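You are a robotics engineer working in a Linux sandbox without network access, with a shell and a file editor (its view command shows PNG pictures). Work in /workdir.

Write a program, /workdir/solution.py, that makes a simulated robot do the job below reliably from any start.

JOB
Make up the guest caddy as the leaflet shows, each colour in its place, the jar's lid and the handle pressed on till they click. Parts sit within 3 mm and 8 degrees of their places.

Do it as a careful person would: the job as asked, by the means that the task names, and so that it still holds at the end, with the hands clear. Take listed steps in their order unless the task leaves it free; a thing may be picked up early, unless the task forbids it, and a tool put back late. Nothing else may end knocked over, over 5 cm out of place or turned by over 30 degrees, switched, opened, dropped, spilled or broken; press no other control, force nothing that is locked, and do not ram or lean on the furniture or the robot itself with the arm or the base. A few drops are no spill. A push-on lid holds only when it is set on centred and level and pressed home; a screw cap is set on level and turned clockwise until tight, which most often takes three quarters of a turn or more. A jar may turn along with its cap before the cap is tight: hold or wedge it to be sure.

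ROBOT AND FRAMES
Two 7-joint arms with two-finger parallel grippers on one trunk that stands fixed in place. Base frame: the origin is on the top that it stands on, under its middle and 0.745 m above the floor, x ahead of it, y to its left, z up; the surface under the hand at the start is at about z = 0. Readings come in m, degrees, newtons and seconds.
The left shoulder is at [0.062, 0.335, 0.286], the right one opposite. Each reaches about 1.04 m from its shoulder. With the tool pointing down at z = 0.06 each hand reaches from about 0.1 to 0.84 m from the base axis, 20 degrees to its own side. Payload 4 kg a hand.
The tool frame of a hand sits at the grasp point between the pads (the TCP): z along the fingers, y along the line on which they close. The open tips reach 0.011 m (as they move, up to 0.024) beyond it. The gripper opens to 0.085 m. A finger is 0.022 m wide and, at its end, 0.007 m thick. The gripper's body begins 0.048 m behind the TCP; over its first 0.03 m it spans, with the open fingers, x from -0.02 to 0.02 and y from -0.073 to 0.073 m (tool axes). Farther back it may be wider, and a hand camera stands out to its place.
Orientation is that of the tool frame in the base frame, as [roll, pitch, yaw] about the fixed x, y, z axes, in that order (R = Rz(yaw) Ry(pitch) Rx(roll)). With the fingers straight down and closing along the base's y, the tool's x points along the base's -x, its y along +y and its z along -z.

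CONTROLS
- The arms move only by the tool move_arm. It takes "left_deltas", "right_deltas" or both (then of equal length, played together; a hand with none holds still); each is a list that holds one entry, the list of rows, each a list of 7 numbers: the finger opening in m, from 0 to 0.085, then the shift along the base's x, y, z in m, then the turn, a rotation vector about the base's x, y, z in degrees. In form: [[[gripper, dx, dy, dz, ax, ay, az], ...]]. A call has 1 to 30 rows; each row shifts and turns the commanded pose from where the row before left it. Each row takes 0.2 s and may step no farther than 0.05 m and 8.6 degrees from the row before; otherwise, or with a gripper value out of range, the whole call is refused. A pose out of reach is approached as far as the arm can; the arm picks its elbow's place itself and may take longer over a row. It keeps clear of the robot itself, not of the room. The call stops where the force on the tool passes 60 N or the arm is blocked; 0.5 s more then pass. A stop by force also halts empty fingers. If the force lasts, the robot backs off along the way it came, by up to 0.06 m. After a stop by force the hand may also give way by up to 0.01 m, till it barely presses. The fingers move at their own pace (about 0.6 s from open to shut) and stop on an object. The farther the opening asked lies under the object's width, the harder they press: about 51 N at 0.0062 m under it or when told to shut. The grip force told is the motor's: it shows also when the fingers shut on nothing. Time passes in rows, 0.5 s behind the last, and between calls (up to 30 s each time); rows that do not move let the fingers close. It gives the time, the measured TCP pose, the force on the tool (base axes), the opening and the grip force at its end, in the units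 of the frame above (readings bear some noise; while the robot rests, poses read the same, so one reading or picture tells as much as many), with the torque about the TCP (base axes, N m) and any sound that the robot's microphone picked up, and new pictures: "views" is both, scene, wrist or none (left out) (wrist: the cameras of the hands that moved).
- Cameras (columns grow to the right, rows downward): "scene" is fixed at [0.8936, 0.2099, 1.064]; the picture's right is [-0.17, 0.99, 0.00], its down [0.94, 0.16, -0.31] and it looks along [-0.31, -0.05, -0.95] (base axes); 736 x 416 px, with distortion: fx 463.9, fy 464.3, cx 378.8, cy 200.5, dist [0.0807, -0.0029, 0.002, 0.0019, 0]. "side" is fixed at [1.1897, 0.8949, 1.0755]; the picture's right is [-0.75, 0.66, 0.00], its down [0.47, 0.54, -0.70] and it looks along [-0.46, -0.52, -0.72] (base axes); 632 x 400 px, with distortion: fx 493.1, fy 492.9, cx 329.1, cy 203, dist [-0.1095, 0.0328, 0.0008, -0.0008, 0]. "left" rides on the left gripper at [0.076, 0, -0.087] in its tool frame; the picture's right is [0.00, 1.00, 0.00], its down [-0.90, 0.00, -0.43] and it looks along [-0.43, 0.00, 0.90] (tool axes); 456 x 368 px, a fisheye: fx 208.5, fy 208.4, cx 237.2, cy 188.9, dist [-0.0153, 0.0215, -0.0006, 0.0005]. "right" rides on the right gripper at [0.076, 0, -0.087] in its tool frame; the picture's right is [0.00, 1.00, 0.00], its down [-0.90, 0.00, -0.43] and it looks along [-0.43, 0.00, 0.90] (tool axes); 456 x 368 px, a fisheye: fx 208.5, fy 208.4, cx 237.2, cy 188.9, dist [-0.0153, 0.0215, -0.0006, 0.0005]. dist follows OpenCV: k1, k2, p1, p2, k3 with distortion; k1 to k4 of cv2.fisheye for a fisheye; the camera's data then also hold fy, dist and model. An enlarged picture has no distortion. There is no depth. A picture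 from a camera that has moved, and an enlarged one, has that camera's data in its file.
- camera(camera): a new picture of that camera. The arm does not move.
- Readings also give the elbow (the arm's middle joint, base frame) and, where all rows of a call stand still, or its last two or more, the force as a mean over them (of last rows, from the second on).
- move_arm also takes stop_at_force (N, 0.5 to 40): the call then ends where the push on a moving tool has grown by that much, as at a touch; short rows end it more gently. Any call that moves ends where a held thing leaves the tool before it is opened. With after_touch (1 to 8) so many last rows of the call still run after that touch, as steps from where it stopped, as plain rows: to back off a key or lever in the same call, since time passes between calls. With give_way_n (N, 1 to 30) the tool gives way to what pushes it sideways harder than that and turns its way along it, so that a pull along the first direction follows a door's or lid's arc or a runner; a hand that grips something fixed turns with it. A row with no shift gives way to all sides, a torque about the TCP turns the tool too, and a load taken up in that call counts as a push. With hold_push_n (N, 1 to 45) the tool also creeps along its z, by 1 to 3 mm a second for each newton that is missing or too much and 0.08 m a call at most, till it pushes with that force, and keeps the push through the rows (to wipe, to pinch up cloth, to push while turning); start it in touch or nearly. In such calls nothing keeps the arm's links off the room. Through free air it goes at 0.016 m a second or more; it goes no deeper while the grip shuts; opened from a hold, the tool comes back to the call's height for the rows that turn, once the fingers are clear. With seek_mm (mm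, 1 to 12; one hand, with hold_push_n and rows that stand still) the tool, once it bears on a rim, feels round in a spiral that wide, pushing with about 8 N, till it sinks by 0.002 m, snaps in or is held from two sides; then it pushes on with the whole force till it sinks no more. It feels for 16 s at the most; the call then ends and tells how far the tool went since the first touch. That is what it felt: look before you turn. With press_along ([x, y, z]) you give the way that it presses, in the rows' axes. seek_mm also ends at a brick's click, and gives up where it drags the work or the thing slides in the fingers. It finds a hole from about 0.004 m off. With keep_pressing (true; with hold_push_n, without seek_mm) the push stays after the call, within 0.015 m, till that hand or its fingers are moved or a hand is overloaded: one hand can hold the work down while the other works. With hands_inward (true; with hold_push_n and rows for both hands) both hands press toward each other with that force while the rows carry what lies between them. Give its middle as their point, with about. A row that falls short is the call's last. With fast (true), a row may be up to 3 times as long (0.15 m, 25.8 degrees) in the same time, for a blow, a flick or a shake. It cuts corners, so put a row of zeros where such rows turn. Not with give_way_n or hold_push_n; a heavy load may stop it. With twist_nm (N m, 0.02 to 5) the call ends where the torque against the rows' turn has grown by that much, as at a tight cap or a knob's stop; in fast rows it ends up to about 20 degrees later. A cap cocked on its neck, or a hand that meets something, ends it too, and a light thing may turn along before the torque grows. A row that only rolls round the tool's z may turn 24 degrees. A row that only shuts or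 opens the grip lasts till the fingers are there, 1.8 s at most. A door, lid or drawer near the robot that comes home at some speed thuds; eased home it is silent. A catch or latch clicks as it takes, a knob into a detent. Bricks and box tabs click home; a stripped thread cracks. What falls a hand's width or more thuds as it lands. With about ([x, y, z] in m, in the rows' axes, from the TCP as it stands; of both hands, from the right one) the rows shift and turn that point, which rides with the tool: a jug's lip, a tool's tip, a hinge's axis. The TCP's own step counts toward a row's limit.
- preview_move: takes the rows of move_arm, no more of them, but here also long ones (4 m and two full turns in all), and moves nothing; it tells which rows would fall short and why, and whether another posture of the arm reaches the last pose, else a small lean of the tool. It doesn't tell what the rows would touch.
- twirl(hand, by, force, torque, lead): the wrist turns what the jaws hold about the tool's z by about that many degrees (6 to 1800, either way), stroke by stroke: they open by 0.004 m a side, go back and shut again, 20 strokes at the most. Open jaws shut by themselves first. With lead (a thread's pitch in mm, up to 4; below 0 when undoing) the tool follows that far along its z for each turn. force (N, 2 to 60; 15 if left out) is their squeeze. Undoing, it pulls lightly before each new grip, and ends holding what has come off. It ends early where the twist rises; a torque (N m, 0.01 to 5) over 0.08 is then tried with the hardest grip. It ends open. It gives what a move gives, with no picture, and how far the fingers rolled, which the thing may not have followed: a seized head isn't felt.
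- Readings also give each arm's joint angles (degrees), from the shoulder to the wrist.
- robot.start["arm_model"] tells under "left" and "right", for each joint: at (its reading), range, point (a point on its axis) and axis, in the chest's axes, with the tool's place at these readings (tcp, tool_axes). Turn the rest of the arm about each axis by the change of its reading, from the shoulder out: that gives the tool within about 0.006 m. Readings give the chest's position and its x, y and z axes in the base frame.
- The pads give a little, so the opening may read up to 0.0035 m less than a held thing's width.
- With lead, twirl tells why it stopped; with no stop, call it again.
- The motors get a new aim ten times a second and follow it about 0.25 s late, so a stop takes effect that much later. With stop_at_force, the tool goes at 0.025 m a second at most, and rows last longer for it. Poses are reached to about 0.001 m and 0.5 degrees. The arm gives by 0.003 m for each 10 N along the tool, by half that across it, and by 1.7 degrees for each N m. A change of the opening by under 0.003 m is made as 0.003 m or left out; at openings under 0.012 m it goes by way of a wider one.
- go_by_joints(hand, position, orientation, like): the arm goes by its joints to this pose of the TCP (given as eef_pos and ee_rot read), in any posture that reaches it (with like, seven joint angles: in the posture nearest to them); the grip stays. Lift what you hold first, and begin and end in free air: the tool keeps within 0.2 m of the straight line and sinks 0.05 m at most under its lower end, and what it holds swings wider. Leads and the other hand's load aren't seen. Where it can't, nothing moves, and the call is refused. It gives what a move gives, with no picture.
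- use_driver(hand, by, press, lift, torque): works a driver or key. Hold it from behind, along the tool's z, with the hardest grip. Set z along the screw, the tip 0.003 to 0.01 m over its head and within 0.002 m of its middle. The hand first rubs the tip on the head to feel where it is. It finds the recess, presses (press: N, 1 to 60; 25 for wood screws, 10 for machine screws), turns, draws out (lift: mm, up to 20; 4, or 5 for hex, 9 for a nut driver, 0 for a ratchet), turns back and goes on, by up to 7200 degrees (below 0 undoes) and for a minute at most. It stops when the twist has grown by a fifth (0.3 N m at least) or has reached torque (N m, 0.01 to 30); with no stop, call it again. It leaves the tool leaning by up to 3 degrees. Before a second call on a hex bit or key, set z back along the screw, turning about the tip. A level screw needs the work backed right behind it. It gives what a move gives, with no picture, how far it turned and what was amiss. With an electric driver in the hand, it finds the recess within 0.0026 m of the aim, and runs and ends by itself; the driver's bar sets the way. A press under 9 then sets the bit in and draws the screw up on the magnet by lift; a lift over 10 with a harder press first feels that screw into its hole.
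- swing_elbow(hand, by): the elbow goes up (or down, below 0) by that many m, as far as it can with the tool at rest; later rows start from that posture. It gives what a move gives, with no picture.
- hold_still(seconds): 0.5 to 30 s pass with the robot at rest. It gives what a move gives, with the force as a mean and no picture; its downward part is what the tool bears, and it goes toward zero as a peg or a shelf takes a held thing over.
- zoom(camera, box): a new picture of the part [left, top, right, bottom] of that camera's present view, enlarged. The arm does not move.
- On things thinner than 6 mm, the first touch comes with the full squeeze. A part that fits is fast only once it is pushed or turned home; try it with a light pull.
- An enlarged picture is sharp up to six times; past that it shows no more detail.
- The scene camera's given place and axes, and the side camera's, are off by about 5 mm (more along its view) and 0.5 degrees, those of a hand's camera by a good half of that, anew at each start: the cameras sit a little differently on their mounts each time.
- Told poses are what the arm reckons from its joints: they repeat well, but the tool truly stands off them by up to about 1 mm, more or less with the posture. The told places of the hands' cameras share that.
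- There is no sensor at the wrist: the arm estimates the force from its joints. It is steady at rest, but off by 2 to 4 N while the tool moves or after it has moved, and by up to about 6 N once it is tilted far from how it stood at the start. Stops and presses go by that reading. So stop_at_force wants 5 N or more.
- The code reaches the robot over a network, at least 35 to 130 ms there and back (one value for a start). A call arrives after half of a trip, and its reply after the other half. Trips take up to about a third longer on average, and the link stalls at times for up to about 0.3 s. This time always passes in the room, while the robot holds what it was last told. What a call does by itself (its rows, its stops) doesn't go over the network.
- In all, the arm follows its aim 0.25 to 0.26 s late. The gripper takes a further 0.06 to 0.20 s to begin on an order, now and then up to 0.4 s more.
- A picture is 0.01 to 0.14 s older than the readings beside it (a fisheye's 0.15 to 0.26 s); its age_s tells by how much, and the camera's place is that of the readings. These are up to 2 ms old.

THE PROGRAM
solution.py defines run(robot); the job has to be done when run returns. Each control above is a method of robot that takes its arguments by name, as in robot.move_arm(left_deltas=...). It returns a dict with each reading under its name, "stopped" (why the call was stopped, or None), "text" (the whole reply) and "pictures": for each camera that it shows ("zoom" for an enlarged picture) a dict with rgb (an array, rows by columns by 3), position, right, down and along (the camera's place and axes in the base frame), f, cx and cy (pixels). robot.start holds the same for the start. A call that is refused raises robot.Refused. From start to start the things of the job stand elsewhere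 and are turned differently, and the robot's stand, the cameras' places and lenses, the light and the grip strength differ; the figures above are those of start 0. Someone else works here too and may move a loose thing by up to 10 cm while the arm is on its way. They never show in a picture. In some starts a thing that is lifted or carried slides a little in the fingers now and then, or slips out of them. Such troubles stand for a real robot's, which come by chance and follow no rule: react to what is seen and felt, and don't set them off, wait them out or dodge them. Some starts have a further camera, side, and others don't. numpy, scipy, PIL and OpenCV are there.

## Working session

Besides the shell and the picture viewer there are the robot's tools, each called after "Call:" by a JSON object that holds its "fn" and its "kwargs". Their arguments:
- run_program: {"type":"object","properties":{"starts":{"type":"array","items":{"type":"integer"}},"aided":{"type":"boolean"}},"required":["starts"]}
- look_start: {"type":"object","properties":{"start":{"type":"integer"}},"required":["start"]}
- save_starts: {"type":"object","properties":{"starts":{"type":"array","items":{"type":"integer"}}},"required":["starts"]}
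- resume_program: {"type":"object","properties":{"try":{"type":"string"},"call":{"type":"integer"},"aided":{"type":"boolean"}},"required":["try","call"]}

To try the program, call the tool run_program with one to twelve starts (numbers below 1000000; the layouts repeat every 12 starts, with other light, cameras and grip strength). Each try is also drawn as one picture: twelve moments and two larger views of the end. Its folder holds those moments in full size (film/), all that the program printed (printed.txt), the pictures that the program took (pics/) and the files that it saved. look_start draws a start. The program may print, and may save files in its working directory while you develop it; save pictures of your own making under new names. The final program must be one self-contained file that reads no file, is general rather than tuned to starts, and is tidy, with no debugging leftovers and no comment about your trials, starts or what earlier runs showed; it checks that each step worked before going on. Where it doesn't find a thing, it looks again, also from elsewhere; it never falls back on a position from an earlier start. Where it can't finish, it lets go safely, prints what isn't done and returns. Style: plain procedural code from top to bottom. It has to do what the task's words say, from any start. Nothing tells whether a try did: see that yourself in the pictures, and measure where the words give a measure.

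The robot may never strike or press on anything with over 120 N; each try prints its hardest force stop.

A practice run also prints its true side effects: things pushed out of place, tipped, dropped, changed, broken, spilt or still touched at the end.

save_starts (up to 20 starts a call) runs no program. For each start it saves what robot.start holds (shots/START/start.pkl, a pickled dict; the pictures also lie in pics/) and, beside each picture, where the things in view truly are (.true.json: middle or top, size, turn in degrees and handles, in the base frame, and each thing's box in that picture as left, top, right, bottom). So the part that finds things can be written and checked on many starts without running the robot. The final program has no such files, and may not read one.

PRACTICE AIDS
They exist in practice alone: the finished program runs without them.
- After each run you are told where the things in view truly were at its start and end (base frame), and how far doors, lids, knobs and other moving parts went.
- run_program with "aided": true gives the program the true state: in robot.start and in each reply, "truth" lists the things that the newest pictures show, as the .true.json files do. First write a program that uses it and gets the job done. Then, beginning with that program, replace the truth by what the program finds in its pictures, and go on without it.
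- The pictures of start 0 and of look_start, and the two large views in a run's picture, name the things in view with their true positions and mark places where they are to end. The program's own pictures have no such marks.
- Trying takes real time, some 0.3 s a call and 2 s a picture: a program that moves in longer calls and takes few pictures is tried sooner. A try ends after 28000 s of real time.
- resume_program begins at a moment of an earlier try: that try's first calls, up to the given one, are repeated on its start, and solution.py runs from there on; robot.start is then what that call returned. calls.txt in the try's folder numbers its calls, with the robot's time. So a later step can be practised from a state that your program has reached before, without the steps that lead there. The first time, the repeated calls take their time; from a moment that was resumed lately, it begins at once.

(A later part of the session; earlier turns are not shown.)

```bash
cd /workdir && cat src/20_vision.py src/25_find.py
```

```text
# ---------------------------------------------------------------- pictures

def told_pose(picture):
    pose = np.eye(4)
    u, _, vt = np.linalg.svd(np.array([picture["right"], picture["down"], picture["along"]]).T)
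    pose[:3, :3], pose[:3, 3] = u @ vt, picture["position"]
    return pose


def arm_models(hand):
    """Model and pose of an arm's two long links."""
    joints = SHOULDER[hand], np.array(state.now[hand + "_elbow"]), wrist_of(tool_pose(hand))
    for start, end in zip(joints, joints[1:]):
        pose = twist(np.r_[(start + end) / 2, Rotation.align_vectors([end - start], [UP])[0].as_rotvec()])
        yield [rod((0, 0, 0), 55, np.linalg.norm(end - start) / MM / 2 + 50)], pose


def make_view(camera, picture):
    """A picture with its camera's corrected pose and the hands that may stand in its way."""
    rgb = np.asarray(picture["rgb"], np.float32)
    told = told_pose(picture)
    hands = [(gripper_shape(width_of(hand)), tool_pose(hand), hand) for hand in HANDS]
    hands += [(*link, None) for hand in HANDS if hand != camera for link in arm_models(hand)]
    return SimpleNamespace(camera=camera, lens=picture, told=told, pose=told @ state.mount[camera], hands=hands,
                           soft=cv2.GaussianBlur(16 * np.sqrt(rgb + 8), (0, 0), 0.8))


def project(lens, pose, points):
    """Pixels of points for a camera at that pose; far outside the picture for points behind it."""
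    local = (np.asarray(points) - pose[:3, 3]) @ pose[:3, :3]
    ahead = np.maximum(local[..., 2], 1e-4)
    x, y = local[..., 0] / ahead, local[..., 1] / ahead
    square = x * x + y * y
    if lens.get("model") == "fisheye":
        radius = np.sqrt(square) + 1e-9
        angle = np.arctan(radius)
        scale = angle * np.polyval([*lens["dist"][::-1], 1], angle ** 2) / radius
        x, y = x * scale, y * scale
    elif lens.get("model") == "radial":
        k1, k2, p1, p2, k3 = lens["dist"]
        scale = np.polyval([k3, k2, k1, 1], np.minimum(square, 2))
        x, y = (x * scale + 2 * p1 * x * y + p2 * (square + 2 * x * x),
                y * scale + p1 * (square + 2 * y * y) + 2 * p2 * x * y)
    return np.stack([lens["f"] * x + lens["cx"] - 0.5, lens.get("fy", lens["f"]) * y + lens["cy"] - 0.5], -1)


def pixels_at(view, image, points):
    """The picture's values at a two-dimensional array of points."""
    where = np.clip(project(view.lens, view.pose, points), -1e4, 1e4).astype(np.float32)
    return cv2.remap(image, where[..., 0], where[..., 1], cv2.INTER_LINEAR, borderMode=cv2.BORDER_REPLICATE)


def in_sight(view, points, cover=()):
    """Which points lie in the picture and behind neither a hand nor one of the covering models."""
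    where = project(view.lens, view.pose, points)
    seen = ((where > 3) & (where < np.array(view.soft.shape[1::-1]) - 4)).all(1)
    if view.lens.get("model") == "fisheye":
        seen &= np.hypot(*(where - (view.lens["cx"], view.lens["cy"])).T) < 1.08 * view.lens["f"]
    for shape, pose, hand in view.hands:
        own = hand == view.camera
        pieces = shape[:1] + shape[4:] if own else shape
        seen[seen] = ~hidden_by(pieces, pose, view.pose[:3, 3], points[seen], (0.5 if own else 6) * MM)
    for shape, pose in cover:
        seen[seen] = ~hidden_by(shape, pose, view.pose[:3, 3], points[seen])
    return seen


def ask(control, **arguments):
    """Calls one of the robot's controls. Keeps its readings and counts the clicks that it heard."""
    reply = getattr(state.robot, control)(**arguments)
    state.now = state.now | reply
    state.clicks += any(sound in reply["text"].partition("heard:")[2] for sound in ("snap", "click"))


def look(camera):
    ask("camera", camera=camera)
    return make_view(camera, state.now["pictures"][camera])


def look_at(camera, points):
    """An enlarged picture round the points; the whole picture if they are out of its field."""
    lens = state.robot.start["pictures"][camera]
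    told = tool_pose(camera) @ state.seat[camera] if camera in HANDS else told_pose(lens)
    where = project(lens, told @ state.mount[camera], points)
    size = np.array(lens["rgb"].shape[1::-1])
    low, high = np.clip(where.min(0) - 2, 0, size), np.clip(where.max(0) + 2, 0, size)
    if (high - low).min() < 4:
        return look(camera)
    grow = np.maximum(size.max() / 6 - (high - low), 0) / 2
    box = np.r_[np.maximum(low - grow, 0), np.minimum(high + grow, size)]
    ask("zoom", camera=camera, box=box.tolist())
    return make_view(camera, state.now["pictures"]["zoom"])


def box_round(shape, pose, margin):
    middle, half = bounds(shape)
    return carry(pose, middle + CORNERS * (half + margin))


# ---------------------------------------------------------------- fitting a model to pictures

STEPS = 41


def edge_profiles(shape, pose, views, reach, cover):
    """Edge strength across the model's visible edges, up to reach to either side of each point.

    Returns the points, the directions of search, the profiles and each point's size of a pixel.
    """
    found = []
    spacing = max(1.5 * MM, bounds(shape)[1].max() / 30)
    for view in views:
        eye = view.pose[:3, 3]
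        points, along = outline(shape, carry(inverse(pose), eye), spacing)
        points, along = carry(pose, points), along @ pose[:3, :3].T
        rays = points - eye
        across = np.cross(rays, along)
        lean = np.linalg.norm(across, axis=1) / np.linalg.norm(rays, axis=1)
        keep = (lean > 0.15) & in_sight(view, points, [(shape, pose), *cover])
        if not keep.any():
            continue
        points, along, across, lean = points[keep], along[keep], across[keep], lean[keep]
        across /= np.linalg.norm(across, axis=1)[:, None]
        shift = project(view.lens, view.pose, points + 1e-4 * across) - project(view.lens, view.pose, points)
        pixel = 1e-4 / np.linalg.norm(shift, axis=1)
        stride = np.maximum(pixel, reach / (STEPS // 2))[:, None, None] * 0.7
        grid = points[:, None] + np.linspace(-reach, reach, STEPS)[:, None] * across[:, None]
        slide = np.minimum(2.5 * pixel / lean, 1.5 * MM)[:, None, None] * along[:, None]
        change = sum(s * pixels_at(view, view.soft, grid + s * stride * across[:, None] + k * slide)
                     for s in (-1, 1) for k in (-1, 0, 1))
        found.append((points, across, np.linalg.norm(change, axis=2) / 3, pixel))
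    return [np.concatenate(column) for column in zip(*found)]


def fit(shape, pose, views, doubt, axes=None, cover=()):
    """Fits a model's pose to the edges in the views.

    doubt is how far the pose may be off: three shifts (mm) and three turns (degrees), in the
    axes and about the origin of the frame axes (by default level, at the model's middle).
    Returns the pose and the share of the visible outline that lies on an edge.
    """
    doubt = np.array(doubt) * np.repeat([MM, DEG], 3) + 1e-7
    middle, half = bounds(shape)
    axes = frame(*carry(pose, middle)) if axes is None else axes
    start, moved = inverse(axes) @ pose, np.zeros(6)
    draws = np.random.default_rng(0).uniform(-1, 1, (1500, 6))
    draws *= np.linspace(0, 1, len(draws))[:, None] ** 0.2
    spread = max(doubt[:3].max(), doubt[3:].max() * half.max())
    scales = [0.5 ** k for k in range(7) if spread * 0.5 ** k > 0.7 * MM]
    support = 0.0
    for scale in scales + [0, 0, 0]:
        reach = max(1.5 * spread * scale, 1.6 * MM)
        profiles = edge_profiles(shape, pose, views, reach, cover)
        if not profiles or len(profiles[0]) < 12:
            return pose, 0.0
        points, across, strength, pixel = profiles
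        across = across @ axes[:3, :3]
        effect = np.c_[across, np.cross(carry(inverse(axes), points) - moved[:3], across)]
        level = strength / (strength + 10)
        rows = np.arange(len(points))
        if scale:
            some = rows[::1 + len(rows) // 500]
            level = cv2.GaussianBlur(level, (0, 1), 1.5)
            step = np.zeros(6)
            for share in (1, 0.5, 0.25):
                tries = step + draws * doubt * scale * share
                index = np.rint((tries @ effect[some].T / reach + 1) * (STEPS // 2)).astype(int)
                score = level[some, np.clip(index, 0, STEPS - 1)].mean(1)
                step = tries[np.argmax(score - 0.01 * (((moved + tries) / doubt) ** 2).sum(1))]
        else:
            offsets = np.linspace(-reach, reach, STEPS)
            peaks = (strength >= np.roll(strength, 1, 1)) & (strength > np.roll(strength, -1, 1))
            peaks[:, [0, -1]] = False
            slack = np.maximum(pixel, 0.25 * MM)
            best = (peaks * level * np.exp(-0.5 * (offsets / (slack[:, None] + 0.4 * MM)) ** 2)).argmax(1)
            real = peaks[rows, best] & (strength[rows, best] > 4)
            weight, step = real * level[rows, best] / slack ** 2, np.zeros(6)
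            for _ in range(4):
                miss = offsets[best] - effect @ step
                trust = weight / (1 + (miss / slack) ** 2) / 10
                normal = effect.T @ (effect * trust[:, None]) + np.diag(4 / doubt ** 2)
                step = np.linalg.solve(normal, effect.T @ (trust * offsets[best]) - 4 * moved / doubt ** 2)
            support = np.mean(real & (np.abs(miss) < slack + 0.15 * MM))
        turn = Rotation.from_rotvec(step[3:]) * Rotation.from_rotvec(moved[3:])
        moved = np.r_[moved[:3] + step[:3], turn.as_rotvec()]
        pose = axes @ twist(moved) @ start
    return pose, support


# ---------------------------------------------------------------- finding things

def spot_tray(view):
    """The tray's rough pose from a far view: a wooden oblong on the mat, the long divider before it."""
    cell = 0.005
    x, y = np.meshgrid(np.arange(0.1, 1.0, cell), np.arange(-0.7, 0.7, cell), indexing="ij")
    ground = np.stack([x, y, np.full_like(x, MAT_Z + 0.02)], -1)
    colour = np.log(pixels_at(view, view.soft, ground))
    wood = np.clip(2 * colour[..., 0] - colour[..., 1] - colour[..., 2], -0.1, 0.55)
    wood[~in_sight(view, ground.reshape(-1, 3)).reshape(x.shape)] = 0.2
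    u, v = np.meshgrid(*[np.arange(-40, 41) * cell] * 2, indexing="ij")
    best = (-np.inf, None)
    for yaw in range(0, 360, 3):
        a, b = np.moveaxis(carry(frame(yaw=-yaw), np.stack([u, v, 0 * u], -1))[..., :2], -1, 0)
        inside = (np.abs(a) < 0.074) & (np.abs(b) < 0.131)
        border = (np.abs(a) < 0.105) & (np.abs(b) < 0.16) & ~inside
        front, back = [(np.abs(a - s * 0.123) < 0.008) & (np.abs(b) < 0.12) for s in (1, -1)]
        pattern = inside / inside.sum() - border / border.sum() + 0.3 * (front / front.sum() - back / back.sum())
        score = cv2.filter2D(wood, -1, pattern.astype(np.float32))
        at = np.unravel_index(score.argmax(), score.shape)
        if score[at] > best[0]:
            best = (score[at], frame(x[at], y[at], MAT_Z, yaw))
    return best[1], best[0]


# Colours as logarithms against the mat's: red over green, blue over green, brightness.
PAINTS = {
    "pine": (0.22, -0.25, 0.42), "bamboo": (0.33, -0.41, 0.3), "brown": (0.34, -0.12, -0.25),
    "slate": (0.06, 0.1, -0.3), "white": (0.09, 0.05, 0.7), "lavender": (0.24, 0.32, 0.7),
    "green": (-0.38, -0.34, 0.03), "yellow": (0.22, -0.7, 0.3), "blue": (-0.29, 0.46, 0.08),
    "pink": (0.5, 0.21, 0.42), "teal": (-0.52, 0.03, -0.05), "red": (0.92, -0.07, -0.15),
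    "orange": (0.48, -0.56, 0.3), "speckled": (0.09, 0.04, 0.33),
}
GREY = np.array([0.08, 0.05])

# The piece of a model that carries its colour, where that is not the first one.
PAINTED = {"brush": rod((0, 0, 84), 4.2, 58), "soap": block((0, 0, 11), (19, 30, 9)),
           "bottle": rod((0, 0, 42), 12.5, 40), "jar": rod((0, 0, 55), 22, 2)}

ROUND = ("bottle", "jar", "lid")

# Marks from which a fit counts as a sighting, and as beyond doubt.
SEEN, SURE = 0.6, 0.82

# The ways in which a part can rest; the first is upright.
ATTITUDES = {"box": [np.eye(4), turned(0, 90), turned(1, 90)],
             **dict.fromkeys(("bottle", "brush", "jar"), [np.eye(4), turned(0, 90)]),
             **dict.fromkeys(("long divider", "short divider", "handle"), [np.eye(4), turned(1, 90)]),
             **dict.fromkeys(("lid", "soap"), [np.eye(4)])}
TABLE = (-0.26, -0.5), (0.19, 0.5)


def tints(soft):
    level = 2 * np.log(soft)
    return np.stack([level[..., 0] - level[..., 1], level[..., 2] - level[..., 1], level.mean(-1)], -1)


def note_mat_colour(view):
    points = carry(state.tray, [(x, y, 0) for x in (-0.1, -0.088, 0.088, 0.1) for y in np.linspace(-0.11, 0.11, 12)])
    points = points[in_sight(view, points, [(SHAPES["tray"], state.tray)])]
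    if len(points):
        state.mat_tints.setdefault(view.camera, []).extend(tints(pixels_at(view, view.soft, points[None]))[0])


def paint_match(soft, mat, colour):
    """How like that colour the picture's values are, from 0 to 1. Paint may look paler, most of all where it glares."""
    paint, tint = np.array(PAINTS[colour]), tints(soft) - mat
    hue, chroma = paint[:2] - GREY, tint[..., :2] - GREY
    vivid = np.hypot(*hue)
    glare = np.clip((soft.max(-1) - 232) / 10, 0, 1)
    if vivid < 0.1:
        bleached = np.clip((soft.min(-1) - 232) / 20, 0, 1)[..., None]
        return np.exp(-0.5 * (((tint - paint + bleached * (mat + paint) * (1, 1, 0)) / (0.065, 0.065, 0.4)) ** 2).sum(-1))
    share, across = chroma @ hue / vivid ** 2, chroma @ (-hue[1], hue[0]) / vivid
    pale = (share - 1) / (0.25 + 0.03 / vivid + 0.25 * glare * (share < 1))
    miss = pale ** 2 + (across / (0.05 + 0.08 * vivid + 0.06 * glare)) ** 2 + ((tint[..., 2] - paint[2]) / (0.4 + 0.2 * vivid)) ** 2
    return np.exp(-0.5 * miss) * np.clip(share / 0.15 - 0.8, 0, 1)


def likeness(view, points, colour):
    """How like that colour the view is at the points."""
    alike = paint_match(pixels_at(view, view.soft, points), np.median(state.mat_tints[view.camera], 0), colour)
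    if colour == "speckled":
        nearby = [pixels_at(view, view.soft, points + step)[..., 1] for step in CORNERS * (1.5 * MM, 1.5 * MM, 0.5 * MM)]
        alike *= np.minimum(np.std(nearby, 0) / 4, 1)
    return alike


def colour_match(part, pose, views, cover=()):
    middle, half = extent(PAINTED.get(part.kind, SHAPES[part.kind][0]))
    points = carry(pose, middle + np.random.default_rng(0).uniform(-0.7, 0.7, (150, 3)) * half)
    cover = [*cover, (SHAPES["brush"][2:], pose)] if part.kind == "brush" else cover
    found = np.concatenate([likeness(view, points[None], part.colour)[0][in_sight(view, points, cover)]
                            for view in views])
    return found.mean() if len(found) > 20 else 0.0


def ground_under(point):
    x, y, _ = carry(inverse(state.tray), point)
    if abs(x) < 0.065 and abs(y) < 0.122:
        return MAT_Z + (FLOOR - 1) * MM
    return MAT_Z if -0.143 < x < 0.154 and abs(y) < 0.409 else 0.0


def lowest(shape, pose):
    """The height of a model's lowest point."""
    up, lows = np.abs(pose[2, :3]), []
    for piece in filter(extent, shape):
        middle, half = extent(piece)
        drops = up * half
        if piece[0] in ("rod", "drum"):
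            drops = drops[piece[4]], np.linalg.norm(np.delete(drops, piece[4]))
        lows.append(carry(pose, middle)[2] - sum(drops))
    return min(lows)


def lying(kind, attitude):
    """The pose of a model that rests in that attitude on the plane z = 0, its middle over the origin."""
    shape = SHAPES[kind]
    return frame(*-carry(attitude, bounds(shape)[0])[:2], -lowest(shape, attitude)) @ attitude


def seen_from_above(part, views, grid, heights, top):
    """Maps over the grid: how much of each column has the part's colour, and the edges at height top.

    An edge is a complex number: its strength, and twice the direction across it.
    """
    size = grid.shape[:2]
    column, edges, seen = np.zeros(size), np.zeros(size, complex), np.full(size, 0.01)
    for view in views:
        layer = grid + (0, 0, top)
        coarse = layer[::4, ::4]
        sight = in_sight(view, coarse.reshape(-1, 3)).reshape(coarse.shape[:2]).astype(float)
        if sight.any():
            sight = cv2.resize(sight, size[::-1], interpolation=cv2.INTER_NEAREST)
            dx, dy = np.gradient(pixels_at(view, view.soft, layer), axis=(0, 1))
            slope = ((dx + 1j * dy) ** 2).sum(2)
            edges += sight * slope / (np.abs(slope) + 40)
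            column += sight * np.mean([likeness(view, layer + (0, 0, z - top), part.colour) for z in heights], 0)
            seen += sight
    return [image.astype(np.float32) for image in (column / seen, edges.real / seen, edges.imag / seen)]


def spot(part, views, low, high, attitude, count):
    """The likeliest poses of a part in that attitude, scored by its colour and the outline of its top.

    low and high are the corners of the patch to search, in the tray's frame.
    """
    cell, shape = 0.002, SHAPES[part.kind]
    piece = PAINTED.get(part.kind, shape[0])
    rest = lying(part.kind, attitude)
    middle, half = carry(rest, extent(piece)[0]), np.abs(rest[:3, :3]) @ extent(piece)[1]
    rest = frame(*-middle[:2]) @ rest
    round_top = piece[0] != "box" and abs(rest[2, piece[4]]) > 0.9
    rim, along = outline(shape, carry(inverse(rest), (0, 0, 9)), cell)
    rim, along = carry(rest, rim), along @ rest[:3, :3].T
    top = rim[np.abs(along[:, 2]) < 0.5, 2].max() if part.kind != "handle" else middle[2]
    keep = (np.abs(along[:, 2]) < 0.5) & (np.abs(rim[:, 2] - top) < 0.004)
    rim, along = rim[keep], along[keep]
    size = int((max(np.hypot(*half[:2]), np.hypot(*rim[:, :2].T).max()) + 0.01) / cell)
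    x, y = np.meshgrid(*[np.arange(a - half.max(), b + half.max(), cell) for a, b in zip(low, high)], indexing="ij")
    grid = carry(state.tray, np.stack([x, y, 0 * x - MAT_Z], -1))
    ground = MAT_Z if np.allclose(attitude, np.eye(4)) else MAT_Z / 2
    column, *edges = seen_from_above(part, views, grid, ground + middle[2] + half[2] * np.array([-0.7, 0, 0.8]),
                                     ground + top)
    offsets = np.stack(np.meshgrid(*[np.arange(-size, size + 1) * cell] * 2, 0, indexing="ij"), -1)[:, :, 0]
    yaws = [0] if round_top else np.arange(0, 360, 2.5 if size > 30 else 6)
    yaws = yaws if part.kind in ("bottle", "brush") else yaws[:(len(yaws) + 1) // 2]
    score, best_yaw = np.zeros(x.shape, np.float32), np.zeros(x.shape)
    for yaw in yaws:
        local = np.abs(carry(frame(yaw=-yaw), offsets)[..., :2])
        outside = np.linalg.norm(local, axis=2) - half[0] if round_top else (local - half[:2]).max(2)
        inside, border = [cv2.filter2D(column, -1, np.float32(mask / mask.sum()))
                          for mask in (outside < 0, (outside > 0.001) & (outside < 0.008))]
        pattern = np.zeros(outside.shape, np.complex64)
        cells = np.rint(carry(frame(yaw=yaw), rim)[:, :2] / cell + size).astype(int)
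        np.add.at(pattern, tuple(cells.T), -((along[:, 0] + 1j * along[:, 1]) * np.exp(1j * yaw * DEG)) ** 2 / len(rim))
        outline_match = cv2.filter2D(edges[0], -1, pattern.real) + cv2.filter2D(edges[1], -1, pattern.imag)
        now = np.sqrt(np.maximum(inside, 0)) * (outline_match + 0.5 * (inside - border))
        best_yaw[now > score], score = yaw, np.maximum(score, now)
    for other, pose in standing_models(part):
        local = carry(frame(*-bounds(other)[0]) @ inverse(pose), grid + (0, 0, MAT_Z + 0.01))
        score[(np.abs(local) < bounds(other)[1] + 0.004).all(2)] = 0
    found = []
    while len(found) < count and score.max() > 0.05:
        at = np.unravel_index(score.argmax(), score.shape)
        place = frame(x[at], y[at], ground_under(grid[at]) - MAT_Z, best_yaw[at])
        found.append((state.tray @ place @ rest, score[at]))
        score[np.hypot(x - x[at], y - y[at]) < max(0.02, 0.7 * half[:2].max())] = 0
    return found


def models_near(pose, without):
    return [model for model in standing_models(without) if np.linalg.norm(model[1][:2, 3] - pose[:2, 3]) < 0.2]


def bristle_match(part, pose, views):
    """How well the views show the coloured head and the white bristles where that pose has them."""
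    head, bristles = SHAPES["brush"][1:]
    spread, match = np.random.default_rng(0).uniform(-0.8, 0.8, (80, 3)), 0.0
    for view in views:
        for piece, other, own in ((head, bristles, 1), (bristles, head, -1)):
            points = carry(pose, piece[1] + spread * piece[2])
            points = points[in_sight(view, points, [([other], pose)])]
            if len(points) > 5:
                match += own * likeness(view, points[None], part.colour).mean()
                match -= own * likeness(view, points[None], "white").mean()
    return match


def judge(part, pose, views, doubt):
    """Fits a part to the views from a rough pose. Returns a mark from 0 to 1 and the pose."""
    shape, cover, doubt = SHAPES[part.kind], models_near(pose, part), np.array(doubt, float)
    if part.kind in ROUND and tilt_of(pose) < 20:
        doubt[5] = 0
    pose, support = fit(shape, pose, views, doubt, cover=cover)
    if part.kind == "brush block":
        crosswise = fit(shape, pose @ frame(yaw=90), views, (2, 2, 2, 1, 1, 2), cover=cover)
        pose, support = crosswise if crosswise[1] > support else (pose, support)
    if part.kind == "brush":
        spin = max(range(0, 360, 20), key=lambda spin: bristle_match(part, pose @ frame(yaw=spin), views))
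        if 30 < spin < 330:
            spun = fit(shape, pose @ frame(yaw=spin), views, (3, 3, 3, 1, 1, 25), pose @ frame(z=0.07), cover)
            pose, support = spun if spun[1] > support - 0.06 else (pose, support)
    sunk = min(map(ground_under, box_round(shape, pose, 0))) - lowest(shape, pose)
    if sunk > 0.6 * MM:
        pose, held_up = fit(shape, raised(pose, sunk), views, np.minimum(doubt, (3, 3, 0, 0, 0, 2)), cover=cover)
        support = max(held_up, support - 0.05 * sunk / MM)
    return support * min(1, colour_match(part, pose, views, cover) / 0.19), pose


def best_of(findings):
    return max(findings, key=lambda finding: finding[0], default=(0.0, None))


def examine(part, pose, camera, *doubts):
    """Measures a part in an enlarged picture, with the wider doubts if need be. Returns a mark and the pose."""
    view, best = look_at(camera, box_round(SHAPES[part.kind], pose, 0.014)), (0.0, pose)
    for doubt in doubts:
        if best[0] < SURE:
            found = judge(part, pose, [view], doubt)
            best = found if found[0] > best[0] + 0.08 else best
    return best


def search(part, views, low, high, attitudes=None):
    """Looks for a part in a patch, first upright, then tipped over. Returns a mark and the likeliest pose.

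    Each likely pose is tested in an enlarged picture from the camera of the last view.
    """
    best = (0.0, None)
    for attitude in attitudes or ATTITUDES.get(part.kind, ATTITUDES["box"]):
        for rough, score in spot(part, views, low, high, attitude, 4):
            mark, pose = judge(part, rough, views, (6, 6, 3, 0, 0, 6))
            if mark > 0.45:
                mark, pose = examine(part, pose, views[-1].camera, (4, 4, 4, 2, 2, 25 if part.kind == "brush" else 4))
                note('    search', part.name, score, mark, step_between(np.eye(4), inverse(state.tray) @ pose) / (MM, MM, MM, 1, 1, 1))
            best = best_of([best, (mark + min(score, 0.5) / 4 - 0.1, pose)])
            if best[0] > SURE:
                return best
    return best


def inside(shape, pose, points):
    """Which of the points lie within a model's solid pieces."""
    local, within = carry(inverse(pose), points), np.zeros(len(points), bool)
    for piece in filter(extent, shape):
        away = np.abs(local - extent(piece)[0]) / extent(piece)[1]
        slim = np.linalg.norm(np.delete(away, piece[4], 1), axis=1) < 1 if piece[0] in ("rod", "drum") else True
        within |= (away < 1).all(1) & slim
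    return within


def clues(view, colour):
    """Maps of a view: how like white and how like that colour it is, and for eight directions how far each pixel
    lies from an edge of that direction: from any, and from one that borders on the colour.
    """
    mat = np.median(state.mat_tints[view.camera], 0)
    alike = np.minimum([2 * paint_match(view.soft, mat, paint) for paint in (colour, "white")], 1)
    dx, dy = (cv2.Sobel(view.soft, cv2.CV_32F, *order) for order in ((1, 0), (0, 1)))
    edges = cv2.Canny(np.int16(dx), np.int16(dy), 15, 30, L2gradient=True) > 0
    direction = np.angle(-((dx + 1j * dy) ** 2).sum(2))
    return alike, np.array([[cv2.distanceTransform(np.uint8(~mask | (np.cos(direction - k * np.pi / 4) < 0.83)), cv2.DIST_L2, 3)
                             for k in range(8)] for mask in (edges, edges & (cv2.dilate(alike[0], np.ones((5, 5))) > 0.5))])


def outlines(shape, sides, count):
    """For each side from which a model is seen: so many points of its outline, and points a little farther along it."""
    table = []
    for eye in bounds(shape)[0] + 0.3 * sides:
        points, along = outline(shape, eye, 3 * MM)
        seen = np.flatnonzero(~hidden_by(shape, np.eye(4), eye, points))
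        some = seen[np.linspace(0, len(seen) - 1, count).astype(int)]
        table.append(np.vstack([points[some], points[some] + MM * along[some]]))
    return np.float32(table - bounds(shape)[0])


def mould(part, views, point):
    """Rough poses of a part that lies any way near a point.

    They are bred from random ones, for filling the space that has its colour and for lying on edges in every view.
    """
    shape, cell, chance = SHAPES[part.kind], 0.004, np.random.default_rng(0)
    middle, half = bounds(shape)
    low = np.r_[point[:2] - 0.08 - half.max(), -2 * cell]
    size = (np.array([2 * (point[0] - low[0])] * 2 + [0.18]) / cell).astype(int)
    cells = low + cell * (np.indices(size).reshape(3, -1).T + 0.5)
    cover = models_near(frame(*point), part)
    sights, maps = [in_sight(view, cells, cover) for view in views], [clues(view, part.colour) for view in views]
    blocked = np.any([inside(*model, cells) for model in cover if model[1] is not (part.host and part.host.pose)], 0)
    blocked |= cells[:, 2] < ground_under(point) - 0.006
    odds = 1.0 - blocked
    for view, sight in zip(views, sights):
        odds *= np.where(sight, np.minimum(likeness(view, cells.reshape(size[0], -1, 3), part.colour).ravel(), 0.5) + 0.04, 0.15)
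    sides = Rotation.random(400, 0).apply(UP)
    table, nearest_side = outlines(shape, sides, 48), cKDTree(sides)
    painted, white = extent(PAINTED.get(part.kind, shape[0])), np.arange(32) < 8 * (part.kind == "brush")
    spans = np.where(white[:, None, None], extent(shape[-1]) if white.any() else 0, painted)
    probes = spans[:, 0] - middle + chance.uniform(-0.8, 0.8, (32, 3)) * spans[:, 1]

    def rate(places, turns, blur):
        turns, score = turns.as_matrix().transpose(0, 2, 1), 0
        for view, sight, (alike, distance) in zip(views, sights, maps):
            toward = view.pose[:3, 3] - places
            reach = np.linalg.norm(toward, axis=1, keepdims=True)
            rim = table[nearest_side.query(np.einsum("nij,nj->ni", turns, toward / reach))[1]]
            points = np.hstack([probes @ turns, rim @ turns]) + places[:, None]
            index = np.ravel_multi_index(((points[:, :80] - low) / cell).astype(int).T, size, "clip")
            pixels = project(view.lens, view.pose, points).T
            direction = np.rint(np.arctan2(*(pixels[::-1, 80:] - pixels[::-1, 32:80])) * 8 / np.pi).astype(int) % 8
            x, y = (np.clip(pixels[k, :80] + 0.5, 0, alike.shape[2 - k] - 1).astype(int) for k in (0, 1))
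            near = 1 / (1 + (distance[:, direction, y[32:], x[32:]] * reach.T / view.lens["f"] / blur) ** 2)
            marks = np.vstack([alike[1 * white[:, None], y[:32], x[:32]], 0.3 * near[0] + 0.7 * near[1]])
            score += (np.where(sight[index], marks, 0.25) - blocked[index]).mean(0)
        return score / len(views)

    count = 24000
    faces = Rotation.create_group("O")[chance.integers(0, 24, count)]
    faces[:count // 3] = Rotation.identity(count // 3)
    leans = Rotation.from_rotvec(chance.normal(0, 0.45, (count, 3)) * chance.uniform(0, 1, (count, 1)))
    turns = leans * Rotation.from_euler("z", chance.uniform(0, 360, count), degrees=True) * faces
    places = cells[chance.choice(len(cells), count, p=odds ** 2 / (odds ** 2).sum())] - turns.apply(painted[0] - middle)
    order = np.argsort(-np.concatenate([rate(places[k], turns[k], 0.006) for k in np.split(np.arange(count), 6)]))
    for stage in range(30):
        spread, kept = 0.93 ** stage, int(240 * 0.93 ** stage)
        jolt = chance.normal(0, spread, (kept, 24, 6)) * chance.uniform(0, 1, (kept, 24, 6)) ** 2
        jolt[:, 0] = 0
        jolt, order = jolt.reshape(-1, 6), np.repeat(order[:kept], 24)
        places = places[order] + 0.02 * jolt[:, :3]
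        turns = turns[order] * Rotation.from_rotvec(0.02 * jolt[:, 3:] / np.maximum(np.hypot(np.roll(half, 1), np.roll(half, 2)), 0.02))
        scores = rate(places, turns, 0.001 + 0.005 * spread)
        order = scores.reshape(kept, 24).argmax(1) + 24 * np.arange(kept)
        order = order[np.argsort(-scores[order])]
    poses = []
    for k in order:
        pose = twist(np.r_[places[k], turns[k].as_rotvec()]) @ frame(*-middle)
        corners = box_round(shape, pose, 0)
        if all(cKDTree(box_round(shape, other, 0)).query(corners)[0].max() > 0.01 for other in poses):
            poses.append(pose)
            note('   mould', scores[k])
    return poses[:5]


def far_views(low, high):
    """Enlarged pictures of a patch from the scene camera."""
    edges = np.linspace(low[1], high[1], int((high[1] - low[1]) / 0.4) + 2)
    return [look_at("scene", carry(state.tray, [(x, y, z) for x in (low[0], high[0]) for y in (a - 0.03, b + 0.03)
                                                for z in (0, 0.12)])) for a, b in zip(edges, edges[1:])]
```

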